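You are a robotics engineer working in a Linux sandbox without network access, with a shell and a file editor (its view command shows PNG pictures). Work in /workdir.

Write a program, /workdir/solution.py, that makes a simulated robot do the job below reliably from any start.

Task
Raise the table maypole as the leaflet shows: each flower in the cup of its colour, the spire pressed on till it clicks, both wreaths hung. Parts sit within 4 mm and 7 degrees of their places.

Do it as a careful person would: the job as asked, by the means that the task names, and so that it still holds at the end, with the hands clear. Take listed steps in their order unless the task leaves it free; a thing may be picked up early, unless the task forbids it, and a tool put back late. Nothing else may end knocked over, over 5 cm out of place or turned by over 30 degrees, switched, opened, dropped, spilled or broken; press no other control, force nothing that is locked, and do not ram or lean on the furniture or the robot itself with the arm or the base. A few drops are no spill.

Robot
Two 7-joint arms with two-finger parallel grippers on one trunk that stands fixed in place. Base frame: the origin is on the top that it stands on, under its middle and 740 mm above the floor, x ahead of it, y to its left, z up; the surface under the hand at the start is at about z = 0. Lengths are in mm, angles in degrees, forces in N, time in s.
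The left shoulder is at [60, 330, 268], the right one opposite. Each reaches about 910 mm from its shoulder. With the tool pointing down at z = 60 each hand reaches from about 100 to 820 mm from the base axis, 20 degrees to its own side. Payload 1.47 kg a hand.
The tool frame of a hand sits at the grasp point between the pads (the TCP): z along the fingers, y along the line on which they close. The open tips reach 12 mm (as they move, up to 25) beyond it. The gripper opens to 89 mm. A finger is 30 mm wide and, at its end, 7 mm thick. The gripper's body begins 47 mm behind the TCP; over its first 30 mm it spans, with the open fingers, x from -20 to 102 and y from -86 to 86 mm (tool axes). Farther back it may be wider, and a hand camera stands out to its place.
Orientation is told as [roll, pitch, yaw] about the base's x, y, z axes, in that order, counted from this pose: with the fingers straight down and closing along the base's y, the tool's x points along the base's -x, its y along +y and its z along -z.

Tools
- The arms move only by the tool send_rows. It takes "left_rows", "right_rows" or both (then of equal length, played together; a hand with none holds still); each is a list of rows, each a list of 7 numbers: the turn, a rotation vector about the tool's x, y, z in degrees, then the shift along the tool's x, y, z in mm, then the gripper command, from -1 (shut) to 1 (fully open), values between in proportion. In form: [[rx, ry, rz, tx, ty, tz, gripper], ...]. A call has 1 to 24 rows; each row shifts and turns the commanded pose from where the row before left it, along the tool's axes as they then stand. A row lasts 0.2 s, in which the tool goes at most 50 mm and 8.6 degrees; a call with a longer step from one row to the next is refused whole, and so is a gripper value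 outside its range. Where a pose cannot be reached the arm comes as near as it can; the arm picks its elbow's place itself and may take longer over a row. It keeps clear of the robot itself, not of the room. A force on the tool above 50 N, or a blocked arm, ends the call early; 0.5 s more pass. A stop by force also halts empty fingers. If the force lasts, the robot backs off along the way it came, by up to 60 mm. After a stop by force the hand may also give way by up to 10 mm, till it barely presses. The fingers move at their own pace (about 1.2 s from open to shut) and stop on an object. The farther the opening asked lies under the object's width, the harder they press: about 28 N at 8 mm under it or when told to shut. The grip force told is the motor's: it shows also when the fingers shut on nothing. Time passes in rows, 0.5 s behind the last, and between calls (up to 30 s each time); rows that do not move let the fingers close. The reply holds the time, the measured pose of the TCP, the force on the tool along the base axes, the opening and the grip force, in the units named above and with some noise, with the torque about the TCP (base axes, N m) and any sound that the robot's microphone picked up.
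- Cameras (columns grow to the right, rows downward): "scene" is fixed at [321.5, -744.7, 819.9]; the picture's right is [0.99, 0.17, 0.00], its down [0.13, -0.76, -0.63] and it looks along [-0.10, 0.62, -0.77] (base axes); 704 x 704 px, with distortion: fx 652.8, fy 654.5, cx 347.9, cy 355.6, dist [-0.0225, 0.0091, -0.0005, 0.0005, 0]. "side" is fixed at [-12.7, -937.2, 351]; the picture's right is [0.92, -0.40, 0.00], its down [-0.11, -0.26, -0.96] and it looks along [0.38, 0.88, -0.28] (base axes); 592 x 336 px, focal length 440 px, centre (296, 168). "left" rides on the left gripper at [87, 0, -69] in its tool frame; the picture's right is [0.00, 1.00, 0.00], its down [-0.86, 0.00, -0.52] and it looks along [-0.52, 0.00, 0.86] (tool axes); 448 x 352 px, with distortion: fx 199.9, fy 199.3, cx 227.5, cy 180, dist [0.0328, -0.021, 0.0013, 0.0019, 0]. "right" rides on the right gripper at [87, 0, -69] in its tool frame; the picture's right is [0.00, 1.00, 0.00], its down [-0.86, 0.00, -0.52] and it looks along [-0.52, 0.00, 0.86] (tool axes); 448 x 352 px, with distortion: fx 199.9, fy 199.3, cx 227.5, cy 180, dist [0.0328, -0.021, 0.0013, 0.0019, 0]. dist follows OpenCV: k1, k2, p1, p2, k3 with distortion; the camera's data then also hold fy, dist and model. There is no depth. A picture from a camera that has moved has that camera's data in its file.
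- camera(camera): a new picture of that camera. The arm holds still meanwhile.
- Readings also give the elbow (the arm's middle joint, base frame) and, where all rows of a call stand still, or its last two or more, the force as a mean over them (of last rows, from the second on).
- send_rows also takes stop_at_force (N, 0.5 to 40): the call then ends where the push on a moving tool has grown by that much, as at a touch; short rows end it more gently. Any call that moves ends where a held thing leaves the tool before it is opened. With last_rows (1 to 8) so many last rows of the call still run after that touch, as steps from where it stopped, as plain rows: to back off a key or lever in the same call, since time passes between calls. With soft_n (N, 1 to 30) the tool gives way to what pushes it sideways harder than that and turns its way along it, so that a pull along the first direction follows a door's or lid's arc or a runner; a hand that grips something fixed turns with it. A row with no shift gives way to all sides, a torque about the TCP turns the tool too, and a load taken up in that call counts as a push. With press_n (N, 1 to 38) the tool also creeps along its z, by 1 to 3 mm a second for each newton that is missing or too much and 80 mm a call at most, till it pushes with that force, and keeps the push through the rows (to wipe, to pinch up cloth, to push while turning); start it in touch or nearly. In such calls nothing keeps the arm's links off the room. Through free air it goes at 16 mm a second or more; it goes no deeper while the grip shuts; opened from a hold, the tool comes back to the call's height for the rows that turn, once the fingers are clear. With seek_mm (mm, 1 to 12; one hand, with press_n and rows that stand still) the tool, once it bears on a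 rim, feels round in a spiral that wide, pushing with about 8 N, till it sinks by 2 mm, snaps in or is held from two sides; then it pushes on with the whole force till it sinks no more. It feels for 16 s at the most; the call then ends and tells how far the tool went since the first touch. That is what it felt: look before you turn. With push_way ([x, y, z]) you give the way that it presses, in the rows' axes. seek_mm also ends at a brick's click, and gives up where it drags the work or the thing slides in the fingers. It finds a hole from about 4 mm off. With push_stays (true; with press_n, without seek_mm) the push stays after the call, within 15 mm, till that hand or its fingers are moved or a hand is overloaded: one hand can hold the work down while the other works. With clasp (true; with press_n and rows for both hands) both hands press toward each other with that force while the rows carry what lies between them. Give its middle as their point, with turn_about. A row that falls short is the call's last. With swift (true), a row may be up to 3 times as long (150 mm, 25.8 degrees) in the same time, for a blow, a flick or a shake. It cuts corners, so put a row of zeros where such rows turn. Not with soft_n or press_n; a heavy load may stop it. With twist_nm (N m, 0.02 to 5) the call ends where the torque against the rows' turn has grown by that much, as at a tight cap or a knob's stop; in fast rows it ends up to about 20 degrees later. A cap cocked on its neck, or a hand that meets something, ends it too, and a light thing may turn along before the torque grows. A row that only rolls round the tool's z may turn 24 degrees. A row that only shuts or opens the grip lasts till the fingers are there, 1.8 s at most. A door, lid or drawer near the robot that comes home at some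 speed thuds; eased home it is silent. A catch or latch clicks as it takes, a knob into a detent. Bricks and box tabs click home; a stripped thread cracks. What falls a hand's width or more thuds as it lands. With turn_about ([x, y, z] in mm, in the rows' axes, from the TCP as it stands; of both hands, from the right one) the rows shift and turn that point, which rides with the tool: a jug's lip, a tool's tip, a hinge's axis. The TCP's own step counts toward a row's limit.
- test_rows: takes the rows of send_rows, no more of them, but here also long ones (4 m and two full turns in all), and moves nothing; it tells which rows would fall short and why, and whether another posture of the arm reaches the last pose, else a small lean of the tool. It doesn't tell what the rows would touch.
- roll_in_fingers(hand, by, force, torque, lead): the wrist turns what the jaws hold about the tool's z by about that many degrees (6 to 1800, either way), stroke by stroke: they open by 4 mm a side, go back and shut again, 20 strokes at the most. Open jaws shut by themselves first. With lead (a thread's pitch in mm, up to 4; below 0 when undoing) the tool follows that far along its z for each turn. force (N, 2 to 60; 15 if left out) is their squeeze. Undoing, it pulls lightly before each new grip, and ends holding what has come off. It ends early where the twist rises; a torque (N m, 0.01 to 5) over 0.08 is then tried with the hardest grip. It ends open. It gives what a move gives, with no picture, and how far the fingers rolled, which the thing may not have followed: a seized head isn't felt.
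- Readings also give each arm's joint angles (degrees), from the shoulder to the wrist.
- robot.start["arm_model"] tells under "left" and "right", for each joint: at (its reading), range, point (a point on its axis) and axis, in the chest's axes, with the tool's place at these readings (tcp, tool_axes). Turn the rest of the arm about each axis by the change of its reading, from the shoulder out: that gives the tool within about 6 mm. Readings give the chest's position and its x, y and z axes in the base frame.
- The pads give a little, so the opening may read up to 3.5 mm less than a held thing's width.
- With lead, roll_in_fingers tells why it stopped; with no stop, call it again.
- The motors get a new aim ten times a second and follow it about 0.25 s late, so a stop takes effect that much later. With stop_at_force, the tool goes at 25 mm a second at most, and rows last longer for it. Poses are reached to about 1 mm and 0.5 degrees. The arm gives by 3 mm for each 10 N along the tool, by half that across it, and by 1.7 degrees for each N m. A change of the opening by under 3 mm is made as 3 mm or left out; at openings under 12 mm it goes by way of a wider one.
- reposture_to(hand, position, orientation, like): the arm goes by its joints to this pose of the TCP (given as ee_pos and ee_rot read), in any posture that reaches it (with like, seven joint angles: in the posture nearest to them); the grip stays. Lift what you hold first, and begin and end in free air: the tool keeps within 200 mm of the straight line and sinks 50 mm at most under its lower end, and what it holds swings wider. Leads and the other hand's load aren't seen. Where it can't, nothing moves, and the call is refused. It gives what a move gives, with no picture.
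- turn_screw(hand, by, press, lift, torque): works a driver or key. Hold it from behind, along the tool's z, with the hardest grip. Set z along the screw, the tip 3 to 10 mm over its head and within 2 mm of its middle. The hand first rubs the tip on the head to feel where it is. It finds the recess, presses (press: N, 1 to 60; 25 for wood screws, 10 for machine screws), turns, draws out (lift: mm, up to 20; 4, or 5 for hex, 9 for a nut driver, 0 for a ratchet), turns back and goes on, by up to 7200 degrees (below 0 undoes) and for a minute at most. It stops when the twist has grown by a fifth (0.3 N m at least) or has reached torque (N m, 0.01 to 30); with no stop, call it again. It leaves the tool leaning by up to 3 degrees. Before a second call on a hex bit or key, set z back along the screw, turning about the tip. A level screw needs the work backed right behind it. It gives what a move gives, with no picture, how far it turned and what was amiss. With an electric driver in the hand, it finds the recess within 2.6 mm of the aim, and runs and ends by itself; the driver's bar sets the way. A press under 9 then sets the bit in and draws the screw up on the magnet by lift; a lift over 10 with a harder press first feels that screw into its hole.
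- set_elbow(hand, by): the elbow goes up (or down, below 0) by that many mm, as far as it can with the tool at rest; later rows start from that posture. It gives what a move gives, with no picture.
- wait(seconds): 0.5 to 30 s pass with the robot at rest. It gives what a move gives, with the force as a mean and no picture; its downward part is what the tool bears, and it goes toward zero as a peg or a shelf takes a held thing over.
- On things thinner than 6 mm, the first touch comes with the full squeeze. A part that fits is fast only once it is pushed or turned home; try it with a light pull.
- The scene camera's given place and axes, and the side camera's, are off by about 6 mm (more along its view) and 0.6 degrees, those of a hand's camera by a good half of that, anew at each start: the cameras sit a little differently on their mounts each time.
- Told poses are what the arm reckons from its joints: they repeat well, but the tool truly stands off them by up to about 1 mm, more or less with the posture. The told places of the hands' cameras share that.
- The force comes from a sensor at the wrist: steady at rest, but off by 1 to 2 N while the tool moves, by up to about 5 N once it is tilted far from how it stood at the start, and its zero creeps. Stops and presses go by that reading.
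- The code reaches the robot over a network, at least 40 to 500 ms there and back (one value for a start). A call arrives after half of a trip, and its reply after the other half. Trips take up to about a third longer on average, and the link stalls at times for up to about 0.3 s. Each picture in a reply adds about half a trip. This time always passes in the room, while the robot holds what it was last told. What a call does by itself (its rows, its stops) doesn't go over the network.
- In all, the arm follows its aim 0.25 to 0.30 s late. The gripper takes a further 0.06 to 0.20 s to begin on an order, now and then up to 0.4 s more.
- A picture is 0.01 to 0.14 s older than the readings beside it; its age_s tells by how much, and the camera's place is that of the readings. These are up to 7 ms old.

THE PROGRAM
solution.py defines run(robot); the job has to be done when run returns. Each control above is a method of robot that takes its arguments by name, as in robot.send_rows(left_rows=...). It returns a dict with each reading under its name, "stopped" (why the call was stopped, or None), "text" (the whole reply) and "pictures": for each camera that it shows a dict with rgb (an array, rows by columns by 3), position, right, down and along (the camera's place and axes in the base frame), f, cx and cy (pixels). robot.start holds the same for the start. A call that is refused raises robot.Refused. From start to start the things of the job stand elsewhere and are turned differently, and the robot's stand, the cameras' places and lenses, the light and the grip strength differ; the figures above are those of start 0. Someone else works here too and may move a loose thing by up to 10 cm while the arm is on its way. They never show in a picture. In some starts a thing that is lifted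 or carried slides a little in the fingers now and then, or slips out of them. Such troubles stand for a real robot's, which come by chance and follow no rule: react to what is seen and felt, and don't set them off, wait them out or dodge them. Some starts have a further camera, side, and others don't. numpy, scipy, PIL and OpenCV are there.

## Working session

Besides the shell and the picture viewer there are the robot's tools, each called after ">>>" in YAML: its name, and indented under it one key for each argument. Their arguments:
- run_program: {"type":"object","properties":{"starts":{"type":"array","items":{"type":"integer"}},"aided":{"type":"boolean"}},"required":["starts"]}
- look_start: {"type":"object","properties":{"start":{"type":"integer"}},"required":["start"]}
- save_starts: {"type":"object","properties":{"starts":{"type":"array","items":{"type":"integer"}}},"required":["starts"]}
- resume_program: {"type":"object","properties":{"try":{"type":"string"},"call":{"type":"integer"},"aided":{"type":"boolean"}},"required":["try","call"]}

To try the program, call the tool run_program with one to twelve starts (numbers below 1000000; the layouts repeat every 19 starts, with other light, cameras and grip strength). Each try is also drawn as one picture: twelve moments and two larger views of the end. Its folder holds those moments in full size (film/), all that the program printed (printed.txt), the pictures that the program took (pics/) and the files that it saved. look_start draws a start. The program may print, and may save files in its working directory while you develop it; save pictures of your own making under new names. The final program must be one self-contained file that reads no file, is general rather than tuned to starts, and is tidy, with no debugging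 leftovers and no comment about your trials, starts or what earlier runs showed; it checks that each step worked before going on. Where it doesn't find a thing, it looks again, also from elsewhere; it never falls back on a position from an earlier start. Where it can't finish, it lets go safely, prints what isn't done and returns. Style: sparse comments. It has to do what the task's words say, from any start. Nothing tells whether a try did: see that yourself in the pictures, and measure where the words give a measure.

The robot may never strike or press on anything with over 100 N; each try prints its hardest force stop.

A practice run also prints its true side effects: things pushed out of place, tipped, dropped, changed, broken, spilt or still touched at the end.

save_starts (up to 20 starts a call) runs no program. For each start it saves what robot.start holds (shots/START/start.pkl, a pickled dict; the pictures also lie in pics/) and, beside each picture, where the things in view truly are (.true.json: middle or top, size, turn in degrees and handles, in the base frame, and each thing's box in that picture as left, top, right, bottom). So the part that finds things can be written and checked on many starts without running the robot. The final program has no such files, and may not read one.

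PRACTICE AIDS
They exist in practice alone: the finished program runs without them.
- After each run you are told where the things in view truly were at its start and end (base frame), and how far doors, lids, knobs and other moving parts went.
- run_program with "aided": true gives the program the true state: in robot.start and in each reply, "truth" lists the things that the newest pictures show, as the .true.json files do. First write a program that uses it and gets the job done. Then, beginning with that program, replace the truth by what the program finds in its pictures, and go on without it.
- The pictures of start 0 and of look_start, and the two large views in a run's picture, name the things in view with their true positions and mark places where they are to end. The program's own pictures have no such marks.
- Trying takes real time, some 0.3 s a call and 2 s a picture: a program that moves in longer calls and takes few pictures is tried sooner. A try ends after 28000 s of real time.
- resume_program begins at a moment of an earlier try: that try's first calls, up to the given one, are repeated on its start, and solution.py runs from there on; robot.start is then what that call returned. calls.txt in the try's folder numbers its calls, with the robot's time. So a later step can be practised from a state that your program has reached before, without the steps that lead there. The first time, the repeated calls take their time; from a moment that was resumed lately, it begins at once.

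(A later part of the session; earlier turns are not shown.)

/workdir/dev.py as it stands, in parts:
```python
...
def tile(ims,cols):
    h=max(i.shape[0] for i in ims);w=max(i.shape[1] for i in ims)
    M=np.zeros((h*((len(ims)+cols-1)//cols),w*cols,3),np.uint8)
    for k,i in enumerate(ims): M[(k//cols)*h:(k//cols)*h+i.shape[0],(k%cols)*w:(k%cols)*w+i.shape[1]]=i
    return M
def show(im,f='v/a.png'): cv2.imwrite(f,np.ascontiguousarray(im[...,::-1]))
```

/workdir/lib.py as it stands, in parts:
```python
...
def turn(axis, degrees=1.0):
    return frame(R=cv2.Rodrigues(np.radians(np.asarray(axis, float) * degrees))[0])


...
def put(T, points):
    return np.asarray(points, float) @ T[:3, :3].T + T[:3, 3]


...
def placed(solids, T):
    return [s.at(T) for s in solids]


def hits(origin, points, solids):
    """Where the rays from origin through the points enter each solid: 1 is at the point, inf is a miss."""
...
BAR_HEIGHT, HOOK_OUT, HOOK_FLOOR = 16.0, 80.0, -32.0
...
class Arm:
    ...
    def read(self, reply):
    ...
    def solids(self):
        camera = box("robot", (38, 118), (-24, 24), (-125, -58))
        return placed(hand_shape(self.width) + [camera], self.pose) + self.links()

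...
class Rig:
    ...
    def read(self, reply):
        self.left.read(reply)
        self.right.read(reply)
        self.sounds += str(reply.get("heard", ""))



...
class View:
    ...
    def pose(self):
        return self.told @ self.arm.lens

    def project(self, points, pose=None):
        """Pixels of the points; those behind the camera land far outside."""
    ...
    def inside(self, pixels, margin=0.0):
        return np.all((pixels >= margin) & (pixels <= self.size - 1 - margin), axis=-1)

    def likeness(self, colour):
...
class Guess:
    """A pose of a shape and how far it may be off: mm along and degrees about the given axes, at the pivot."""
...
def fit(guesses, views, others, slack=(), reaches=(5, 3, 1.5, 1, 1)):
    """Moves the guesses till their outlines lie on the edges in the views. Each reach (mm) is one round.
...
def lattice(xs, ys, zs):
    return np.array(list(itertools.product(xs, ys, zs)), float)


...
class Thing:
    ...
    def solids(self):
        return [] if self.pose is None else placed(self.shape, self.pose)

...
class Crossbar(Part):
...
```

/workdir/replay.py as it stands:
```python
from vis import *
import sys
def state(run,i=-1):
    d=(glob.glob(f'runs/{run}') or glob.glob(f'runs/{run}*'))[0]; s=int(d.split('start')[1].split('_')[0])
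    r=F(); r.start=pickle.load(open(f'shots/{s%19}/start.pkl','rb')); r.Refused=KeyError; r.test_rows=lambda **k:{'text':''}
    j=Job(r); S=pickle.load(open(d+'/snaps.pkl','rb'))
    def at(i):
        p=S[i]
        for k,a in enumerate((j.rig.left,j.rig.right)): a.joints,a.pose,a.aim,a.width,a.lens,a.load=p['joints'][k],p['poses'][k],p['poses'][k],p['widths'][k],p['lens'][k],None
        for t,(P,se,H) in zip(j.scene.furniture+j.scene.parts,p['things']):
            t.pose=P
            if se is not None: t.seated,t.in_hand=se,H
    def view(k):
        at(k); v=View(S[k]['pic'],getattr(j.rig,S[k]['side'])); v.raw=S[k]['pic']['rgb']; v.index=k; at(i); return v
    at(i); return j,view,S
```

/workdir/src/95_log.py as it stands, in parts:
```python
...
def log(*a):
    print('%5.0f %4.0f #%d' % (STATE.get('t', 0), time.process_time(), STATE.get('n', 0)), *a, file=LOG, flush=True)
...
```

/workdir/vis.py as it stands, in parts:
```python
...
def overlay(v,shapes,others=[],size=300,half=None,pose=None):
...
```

```bash
cd /workdir && for s in 0 2 4 5 6 8 9; do echo "== $s"; grep "find crossbar True" runs/019_start$s/log.txt | head -1 | cut -c15-140; awk '/find wreath True/{f=1} f' runs/019_start$s/log.txt | grep "miss\|push\|grip\|DONE\|TRUED\|REVIEW\|creep" | cut -c12-150 | head -9; done
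```

```text
== 0
4 find crossbar True [88, 89, 90] 0.66 0.93 crossbar@[ 294. -416.   44.] err[-0.5 -0.6 -1.2] tilt 0.5/0 yaw -90/-90.0
#594 grip right (0, 11.5, np.float64(25.5), array([ 384.9, -386.3,   65.2,   -0. ,   -0.1,  -90.4]), array([26.,  0., 27.]))
#600    creep False [-0.1  0.1 -0.1]
#612   miss True [  3.9 -33.7  11.6] [-0.5  4.9  0.5]
#616    creep False [ 0.4  0.2 -0.1]
#617   push True [ 290.6 -189.2  162.6   20.8   -3.9 -102. ] [ 0.3  0.7 -0.1] [ 0.2  0.7 -0.1]
#619   miss True [0.7 0.3 1.5] [-0.9  1.2 -1. ]
#624 DONE wreath [1.1 0.7 1.4] [-1.2  1.2 -0.7]
#646 grip right (0, 11.5, np.float64(25.5), array([ 384.7, -444.7,   66.3,   -0. ,   -0.5,  -90. ]), array([-26.,  -0.,  27.]))
#652    creep False [ 0.3 -0.1  0.4]
== 2
3 find crossbar True [90, 91, 92] 0.64 0.87 crossbar@[ 300. -425.   45.] err[-0.3  0.4 -0.4] tilt 0.8/0 yaw 89/-91.0
#573 grip right (0, 11.5, np.float64(25.5), array([ 391.5, -344.8,   65.5,    0. ,    0.4,  -90.7]), array([-26.,   0.,  27.]))
#580    creep False [-0.1  0.4  0.3]
#592   miss True [  0.7 -36.7  10.3] [1.2 0.5 2.3]
#596    creep False [-0.2 -0.1 -0.1]
#597   push True [245.5 -17.2 159.4 -25.4  -8.8 -69.1] [-1.2 -0.1  0.7] [-0.3  0.2  0.3]
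#599   miss True [ -0.1 -11.6   2.6] [1.9 0.1 2.2]
#609   miss True [  2.5 -40.2  11.5] [-0.8 -3.4  1.9]
#615    creep False [ 0.   0.2 -0. ]
#616   push True [261.8 -10.9 161.  -22.6  -5.8 -73.1] [ 0.7  0.5 -0.2] [-3.5  0.1  1.7]
== 4
7 find crossbar True [80, 81, 82] 0.66 0.91 crossbar@[ 308. -330.   44.] err[ 0.8 -0.8 -0.9] tilt 0.4/0 yaw -90/-90.0
#502 grip right (0, 11.5, np.float64(25.5), array([ 397.6, -247.4,   64.9,   -0. ,    0. ,  -89.9]), array([-26.,  -0.,  27.]))
#508    creep False [-0.1  0.  -0.4]
#522   miss True [  1.5 -35.2  10.8] [-0.9 -1.2 -0.9]
#526    creep False [ 0.2 -0.3  0.2]
#527   push True [ 333.9   91.3  162.4  -17.8    8.8 -117.8] [ 0.6 -0.3 -0.9] [-0.3 -0.5 -0.2]
#529   miss True [-0.4  0.5  2.4] [ 0.   1.6 -0.2]
#534 DONE wreath [-0.3  0.2  1.8] [-1.2  0.1 -0.4]
#553 grip right (0, 11.5, np.float64(25.5), array([ 398.3, -410.1,   65.2,   -0. ,    0.1,  -89.7]), array([26., -0., 27.]))
#560    creep False [-0.  -0.5 -0.6]
== 5
9 find crossbar True [92, 93, 94] 0.72 0.95 crossbar@[ 345. -415.   44.] err[ 0.1 -0.5 -0.9] tilt 0.3/0 yaw -90/-90.0
#650 grip right (0, 11.5, np.float64(25.5), array([ 435.5, -386. ,   65.1,    0. ,    0.2,  -90.2]), array([26.,  0., 27.]))
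#656    creep False [-0.2  0.3 -0.8]
#668   miss True [  2.  -38.4  13.5] [-0.6  2.6  0.6]
#672    creep False [-0.4  0.1 -0.1]
#673   push True [ 339.9 -218.1  150.7   35.    12.4  -71.4] [-0.5  0.  -0. ] [0.2 0.1 0. ]
#675   miss True [-0.5 -0.7  2.4] [-0.3 -3.  -1. ]
#680 DONE wreath [0.1 1.6 0.9] [-2.1  2.2 -2.3]
#699 grip right (0, 11.5, np.float64(25.5), array([ 433.3, -438.3,   66.9,    0. ,    0.9,  -90.2]), array([-26.,  -0.,  27.]))
#705    creep False [0.4 0.4 0.2]
== 6
7 find crossbar True [104, 105, 106] 0.64 0.90 crossbar@[ 355. -358.   44.] err[ 0.2 -1.1 -1.3] tilt 0.2/0 yaw -91/-91.0
#674 grip right (0, 11.5, np.float64(25.5), array([ 446.4, -330.3,   65.2,   -0. ,   -0.2,  -91. ]), array([26.,  0., 27.]))
#680    creep False [ 0.3 -0.2 -0.8]
#692   miss True [  1.4 -37.1  12.5] [1.5 1.7 1.2]
#697    creep False [-0.5 -0.5  0.1]
#698   push True [499.  -88.8 162.5   4.6  22.7  -7.6] [-0.4  0.5  0.2] [0.7 0.2 0.4]
#700   miss False [-0.3 -0.9  1.9] [-0.   0.   0.1]
#719 REVIEW whi[ 0 -1  0]7 blu[0 0 1]0 yel[0 0 0]1 red[0 0 1]1 pur[0 0 0]1 ora[0 0 0]1 pin[0 0 0]1
#731 REVIEW whi[ 0 -1  1]6 blu[0 0 0]1 yel[0 0 0]0 red[0 0 1]0 pur[0 0 0]0 ora[0 0 0]1 pin[0 0 0]1
#831 REVIEW whi[0 0 0]6 blu[0 0 0]0 yel[1 0 0]1 red[0 0 0]1 pur[0 0 0]1 ora[0 0 0]1 pin[0 0 0]1
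== 8
0 find crossbar True [134, 135, 136] 0.61 0.85 crossbar@[ 346. -465.   44.] err[ 0.9 -0.1 -0.6] tilt 0.4/0 yaw -90/-90.0
#814 grip right (0, 11.5, np.float64(25.5), array([ 436.1, -436.1,   65.1,    0. ,   -0.9,  -89.4]), array([26.,  0., 27.]))
#820    creep False [-0.2  0.3 -0.3]
#832   miss True [  2.3 -35.   10.4] [-0.4 -2.8 -0.5]
#836    creep False [ 0.1 -0.3 -0.1]
#837   push True [ 448.5 -242.5  156.9   19.1   23.4  -40.4] [-1.9 -0.7  0.4] [-0.6  0.1  0.3]
#839   miss True [1.  0.7 1.7] [-0.8  2.2 -0.6]
#844 DONE wreath [2.  0.6 1.4] [-2.7  0.3 -2. ]
#863 grip right (0, 11.5, np.float64(25.5), array([ 436.4, -493.7,   66. ,    0. ,    0.4,   89.5]), array([26., -0., 27.]))
#869    creep False [-0.4 -0.2 -0.4]
== 9
3 find crossbar True [86, 87, 88] 0.63 0.86 crossbar@[ 346. -365.   44.] err[ 0.5  0.  -0.9] tilt 0.5/0 yaw -90/-90.0
#538 grip right (0, 11.5, np.float64(25.5), array([ 436.2, -284.1,   65.5,    0. ,    0.2,  -90.3]), array([-26.,   0.,  27.]))
#544    creep False [-0.5  0.1 -0.9]
#559   miss True [ -0.5 -36.   11.1] [-0.7 -2.6 -0.4]
#563    creep False [-0.2 -0.2 -0.5]
#564   push True [342.3  52.4 162.6 -22.1   0.1 -92. ] [0.1 0.9 1.2] [-0.3  0.6  0.6]
#566   miss True [-1.2  0.1  1.6] [0.9 0.8 1. ]
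#571 DONE wreath [1.8 0.8 1.6] [ 0.7 -0.5  0.7]
#592 grip right (0, 11.5, np.float64(25.5), array([ 433.1, -445.2,   65.5,    0. ,    0.3,  -90.6]), array([26.,  0., 27.]))
#600    creep False [-0.2  0.6 -0.4]
```

```bash
cd /workdir && export OMP_NUM_THREADS=1 && cat > t22.py <<'E'
from replay import *
ims=[]
for i,ks in ((122,(119,120,121)),(124,(122,123,124))):
    j,view,S=state('019_start2',i); sc=j.scene
    for k in ks:
        v=view(k); ims.append(cv2.resize(v.raw,(672,528),interpolation=cv2.INTER_CUBIC))
show(tile(ims,3))
E
python t22.py
```

```text
(no output)
```

View /workdir/v/a.png

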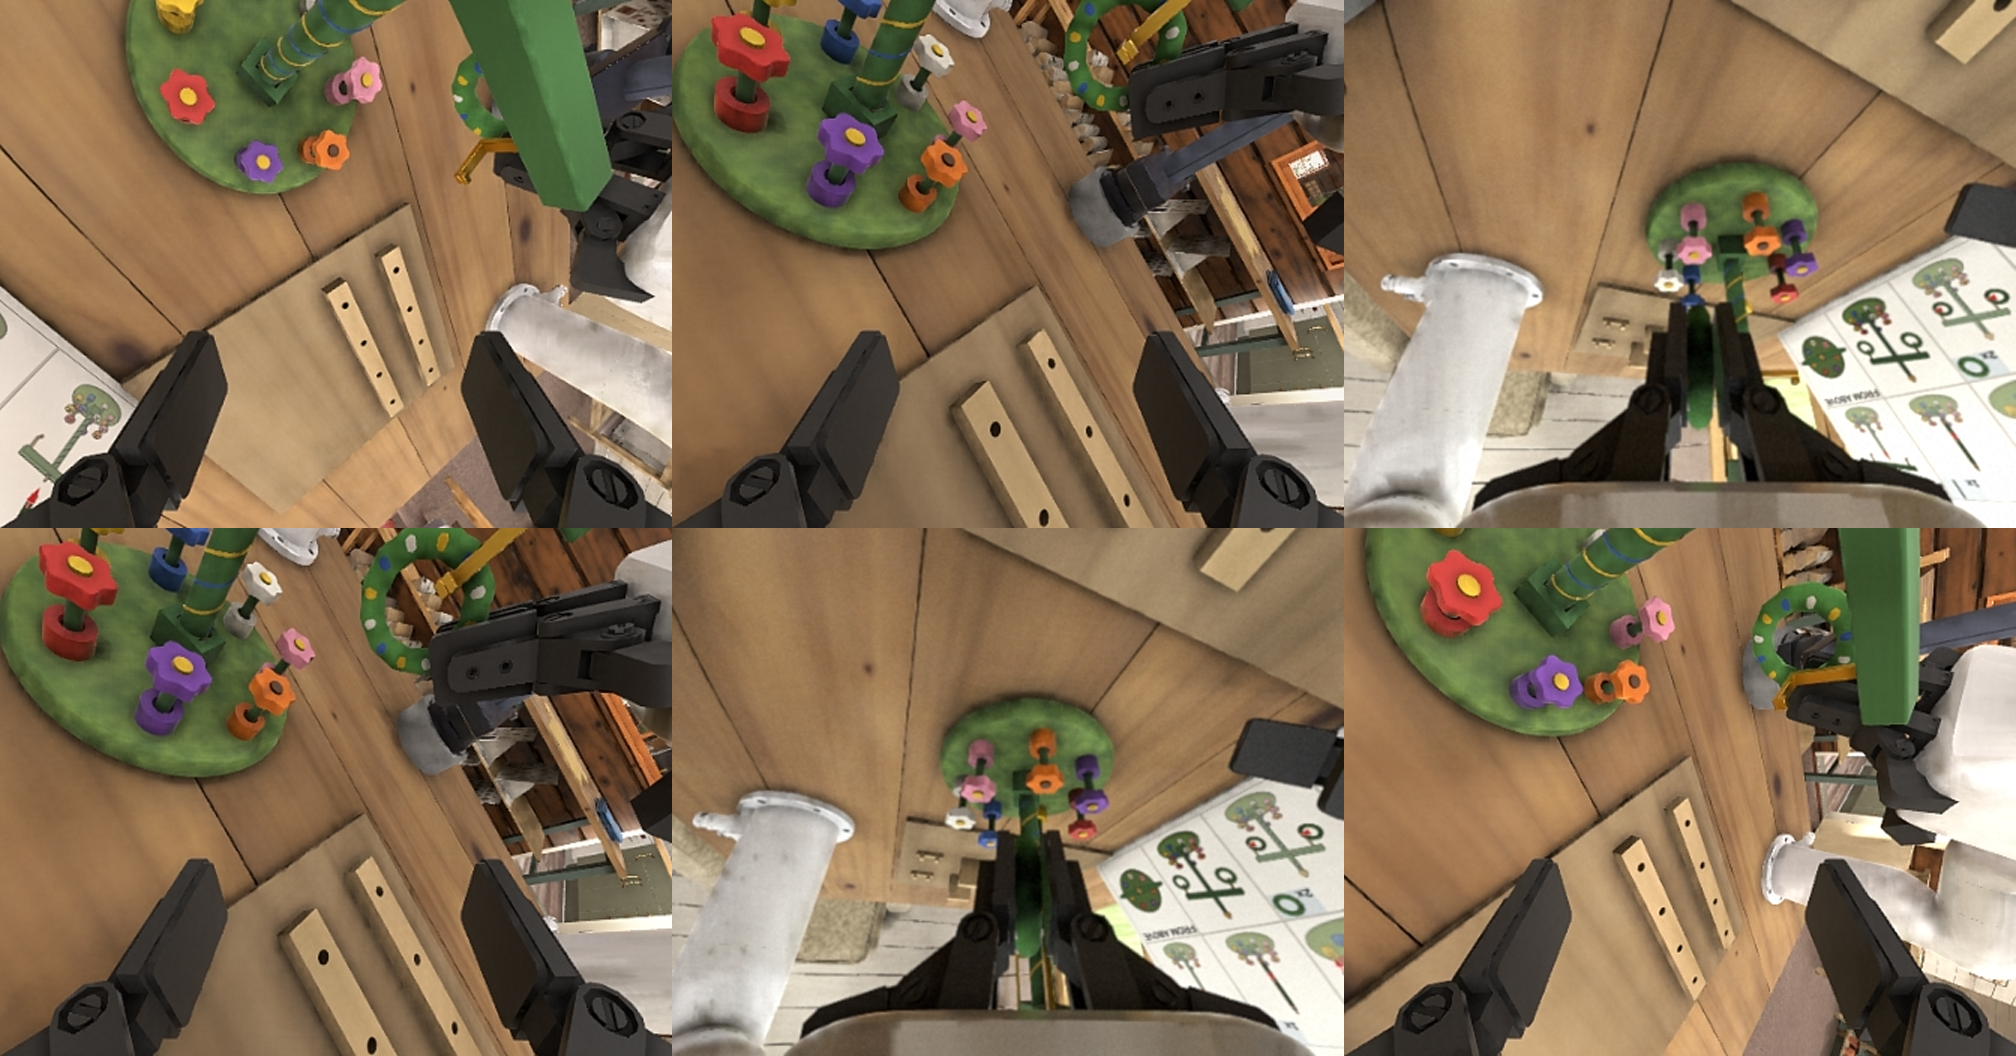

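```bash
cd /workdir && awk '/find wreath True/{f=1} f' runs/019_start6/log.txt | grep -v "flower@\|creep\|reposture" | cut -c7-170 | sed -n 4,40p; grep "white flower@" runs/019_start6/log.txt | cut -c7-150 | head -6
```

```text
 122 #692   regain [ 1.5  0.  -1. ] 1.4064905199549365
 123 #692   refit [140, 138, 139] 0.64/466 foot@[391. -67.  22.] err[-0.4 -0.1 -0.4] tilt 0.0/0 yaw 172/172.0 [0.2 0. ]
 123 #692   refit [140, 138, 139] 0.31/159 mast@[386. -71. 123.] err[-0.8 -0.1 -0.6] tilt 3.6/4 yaw 176/-8.0 [0.6 0.4]
 123 #692   refit [140, 138, 139] 0.80/302 crossbar@[384. -75. 187.] err[0.2 0.5 1. ] tilt 1.8/4 yaw 173/174.0 [1.2 1.9]
 123 #692   refit [140, 138, 139] 0.55/6 spire@[380. -78. 254.] err[-1.1 -0.5  0.5] tilt 3.7/4 yaw 176/45.0 [1.  0.2]
 123 #692   refit [140, 138, 139] 0.79/182 wreath@[467. -47. 161.] err[ 0.3 -0.8  0.9] tilt 91.5/90 yaw 174/-6.0 [2.  1.6]
 123 #692   miss True [  1.4 -37.1  12.5] [1.5 1.7 1.2]
 123 #698   push True [499.  -88.8 162.5   4.6  22.7  -7.6] [-0.4  0.5  0.2] [0.7 0.2 0.4]
 123 #700   refit [142, 141] 0.68/140 foot@[391. -67.  22.] err[-0.3 -0.3 -0.4] tilt 0.0/0 yaw 172/172.0 [0.2 0.1]
 123 #700   refit [142, 141] 0.27/36 mast@[387. -71. 123.] err[ 0.1 -0.1 -0.5] tilt 3.2/4 yaw 176/-8.0 [0.5 0.4]
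 123 #700   refit [142, 141] 0.86/145 crossbar@[384. -75. 189.] err[-0.6  0.2  2.7] tilt 1.2/3 yaw 173/173.0 [1.7 2.1]
 123 #700   refit [142, 141] 0.55/6 spire@[381. -78. 254.] err[-0.6 -0.7  0.5] tilt 3.4/4 yaw 176/45.0 [1.6 0.3]
 123 #700   refit [142, 141] 0.00/0 wreath@[464. -83. 149.] err[-0.2 -0.4  0.6] tilt 90.0/91 yaw 173/-7.0 [0. 0.]
 123 #700   miss False [-0.3 -0.9  1.9] [-0.   0.   0.1]
 124 #705   refit [143, 144] 0.76/181 foot@[391. -67.  22.] err[-0.4 -0.4 -0.4] tilt 0.0/0 yaw 172/172.0 [0.1 0.1]
 124 #705   refit [143, 144] 0.23/43 mast@[395. -72. 123.] err[-0.2 -0.2 -0.6] tilt 3.9/4 yaw 176/-8.0 [0.3 0.5]
 124 #705   refit [143, 144] 0.69/182 crossbar@[398. -77. 188.] err[-0.4 -0.7  1.4] tilt 6.0/5 yaw 173/173.0 [1.7 0.4]
 124 #705   refit [143, 144] 0.62/11 spire@[400. -80. 254.] err[-1.1 -0.3  0.6] tilt 3.8/4 yaw 176/45.0 [1.8 0.1]
 124 #705   refit [143, 144] 0.00/0 wreath@[474. -86. 140.] err[ 1.3 -2.7 -1.3] tilt 89.6/93 yaw 173/-6.0 [0. 0.]
 128 #719   refit [145, 146, 147, 148] 0.71/1013 foot@[391. -68.  22.] err[ 0.1 -0.6 -0.3] tilt 0.0/0 yaw 172/172.0 [0. 0.]
 128 #719   refit [145, 146, 147, 148] 0.52/411 mast@[395. -73. 123.] err[ 0.1 -1.  -0.6] tilt 4.2/4 yaw 176/-8.0 [0.4 0.9]
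 128 #719   refit [145, 146, 147, 148] 0.76/829 crossbar@[398. -77. 186.] err[-0.5 -0.9 -0.5] tilt 5.2/5 yaw 174/173.0 [3.3 1.5]
 128 #719   refit [145, 146, 147, 148] 0.70/74 spire@[400. -82. 253.] err[-0.7 -1.6  0.5] tilt 4.5/4 yaw 176/45.0 [2.7 1.1]
 128 #719   refit [145, 146, 147, 148] 0.81/255 wreath@[473. -84. 142.] err[ 0.5 -1.1  0.6] tilt 87.4/93 yaw 174/-6.0 [2.7 3. ]
 128 #719 REVIEW whi[ 0 -1  0]7 blu[0 0 1]0 yel[0 0 0]1 red[0 0 1]1 pur[0 0 0]1 ora[0 0 0]1 pin[0 0 0]1
 128 #719 TROUBLE in confirm the wreath did not stay
 130 #731   refit [149, 150, 151, 152] 0.69/987 foot@[391. -67.  22.] err[ 0.1 -0.5 -0.1] tilt 0.0/0 yaw 172/172.0 [0.3 0.1]
 130 #731 REVIEW whi[ 0 -1  1]6 blu[0 0 0]1 yel[0 0 0]0 red[0 0 1]0 pur[0 0 0]0 ora[0 0 0]1 pin[0 0 0]1
 132 #740 find mast False [153, 154, 155] 0.09 0.36 mast@[395. -73. 123.] err[ 0.1 -1.  -0.6] tilt 4.2/4 yaw 176/-8.0
 134 #749 find mast False [156, 157, 158] 0.11 0.31 False
 136 #764 find mast False [160, 161, 162, 163] 0.22 0.51 False
 139 #783 find mast False [165, 166, 167, 168] 0.04 0.14 False
 141 #800 find mast False [170, 171, 172, 173] 0.07 0.17 False
 144 #817 find mast False [175, 176, 177, 178] 0.07 0.16 False
 144 #817 TROUBLE in work the mast was not found
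 146 #831   refit [179, 180, 181, 182] 0.60/1251 foot@[391. -67.  22.] err[ 0.1 -0.3 -0.2] tilt 0.0/0 yaw 172/172.0 [0.2 0.1]
 146 #831 REVIEW whi[0 0 0]6 blu[0 0 0]0 yel[1 0 0]1 red[0 0 0]1 pur[0 0 0]1 ora[0 0 0]1 pin[0 0 0]1
  16 #70 find white flower True [16, 17, 18, 19] 0.49 0.77 white flower@[413. 281.  32.] err[0.4 0.3 0.5] tilt 0.8/0 yaw -50/-171.0
  37 #81 find white flower True [20, 21, 22] 0.60 0.95 white flower@[413. 281.  33.] err[0.4 0.2 0.6] tilt 0.6/0 yaw -171/-171.0
  40 #94   refit [24] 0.70/118 white flower@[400. -10.  71.] err[0.7 0.6 0.3] tilt 0.2/1 yaw 172/172.0 [0.4 0.2]
  40 #103   refit [25] 0.61/104 white flower@[399.  -9.  45.] err[-0.2 -0.1  0.7] tilt 0.1/0 yaw 172/172.0 [0.5 0. ]
  40 #107   refit [26] 0.93/89 white flower@[399.  -9.  44.] err[ 0.3 -0.3  0.2] tilt 0.5/0 yaw 172/172.0 [0.3 0.5]
  50 #180   refit [38, 39, 40, 41] 0.90/338 white flower@[399. -12.  45.] err[ 0.  -0.6  0.8] tilt 4.6/6 yaw 169/169.0 [1.  5.6]
```

```bash
cd /workdir && export OMP_NUM_THREADS=1 && cat > t22.py <<'E'
from replay import *
import re
L=open('runs/019_start6/log.txt').read()
ks=[int(x) for x in re.findall(r'refit \[([0-9, ]+)\][^\n]*\nREV|refit \[([0-9, ]+)\] [^\n]*wreath@[^\n]*\n[^\n]*REVIEW',L)[0][1].split(',')]
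print(ks); ims=[]
j,view,S=state('019_start6',ks[-1]+1); sc=j.scene
for k in [ks[0]-2,ks[0]-1]+ks:
    v=view(k); ims.append(overlay(v,[p.solids() for p in (sc.mast,sc.bar,sc.spire,sc.wreaths[0])],size=560,half=224))
show(tile(ims,3))
E
python t22.py
```

```text
[145, 146, 147, 148]
```

View /workdir/v/a.png

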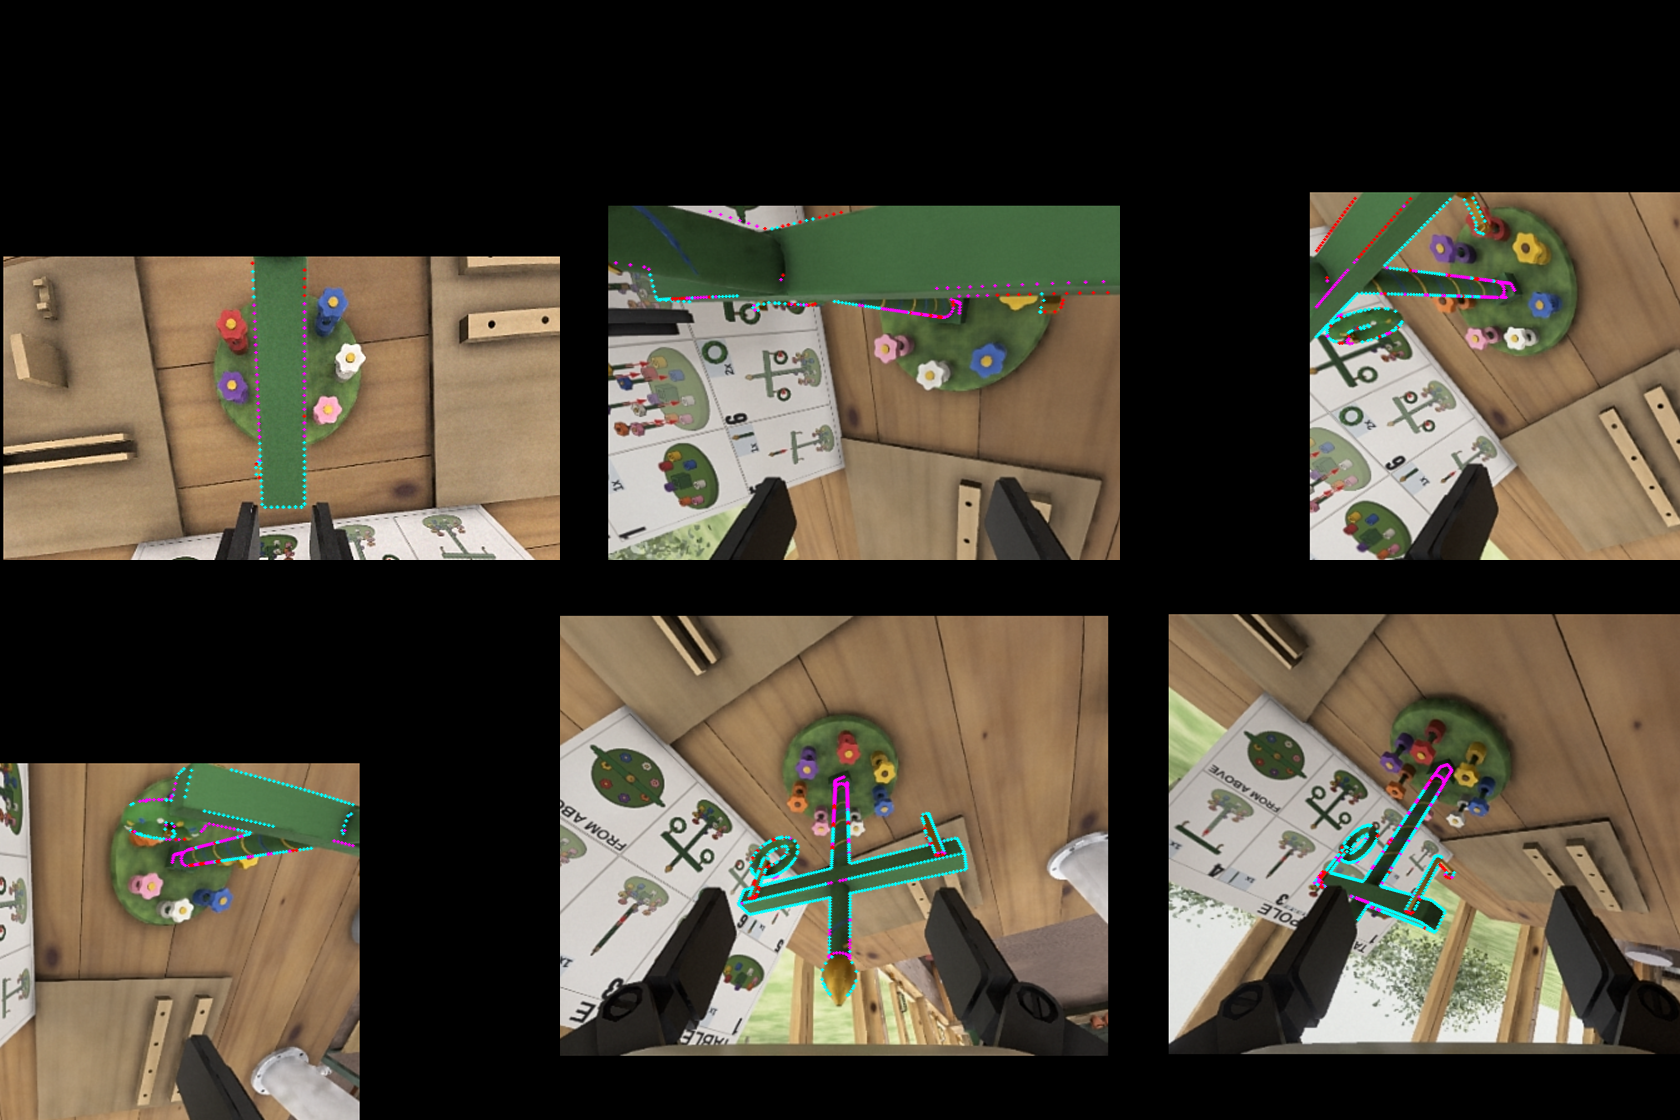

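```bash
cd /workdir && export OMP_NUM_THREADS=1 && cat > t24.py <<'E'
from replay import *
import re
def shown(pose,views,others):
    P=put(pose,lattice((-HOOK_OUT,HOOK_OUT),[10],np.arange(-32,13,4)))
    body=placed(Crossbar.shape[:1],pose); tot=[]
    for v in views:
        p=v.project(P); ok=v.inside(p,2)&(hits(v.pose[:3,3],P,body+others+v.blockers).min(axis=1)>1)
        q=np.round(p[ok]).astype(int); tot+=list(cv2.dilate(v.likeness('gold'),np.ones((3,3)))[q[:,1],q[:,0]])
    return round(float(np.sum(tot)/(len(tot)+5)),2),len(tot)
for run in ['019_start%d'%s for s in (0,1,2,4,5,6,8,9)]+['018_start7']:
    L=open(f'runs/{run}/log.txt').read()
    ks=[int(x) for x in re.findall(r'find crossbar True \[([0-9, ]+)\]',L)[0].split(',')]
    j,view,S=state(run,ks[-1]+1); sc=j.scene; vs=[view(k) for k in ks]; P=sc.bar.pose
    print(run,'board',shown(P,vs,sc.solids(sc.bar)),shown(P@turn(Z,180),vs,sc.solids(sc.bar)),end=' ')
    ks=[int(x) for x in re.findall(r'refit \[([0-9, ]+)\][^\n]*crossbar@',L)[0].split(',')]
    j,view,S=state(run,ks[0]); sc=j.scene; vs=[view(k) for k in ks]; P=sc.bar.pose
    g=Guess(sc.bar.shape,P,(2,2,2,2,2,2)); fit([g],vs,sc.solids(sc.bar)); P=g.pose
    print('held',shown(P,vs,sc.solids(sc.bar)),shown(P@turn(Z,180),vs,sc.solids(sc.bar)))
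E
python t24.py
```

```text
019_start0 board (0.64, 36) (0.22, 12) held (0.81, 22) (0.28, 38)
019_start1 board (0.77, 25) (0.59, 36) held (0.64, 17) (0.29, 45)
019_start2 board (0.65, 38) (0.63, 15) held (0.22, 33) (0.83, 26)
019_start4 board (0.77, 48) (0.31, 24) held (0.78, 18) (0.3, 24)
019_start5 board (0.86, 48) (0.17, 12) held (0.82, 25) (0.05, 34)
019_start6 board (0.71, 42) (0.21, 12) held (0.59, 17) (0.21, 33)
019_start8 board (0.62, 39) (0.2, 29) held (0.69, 30) (0.34, 33)
019_start9 board (0.7, 48) (0.32, 16) held (0.85, 29) (0.5, 15)
018_start7 board (0.8, 47) (0.31, 14) held (0.75, 16) (0.3, 18)
```

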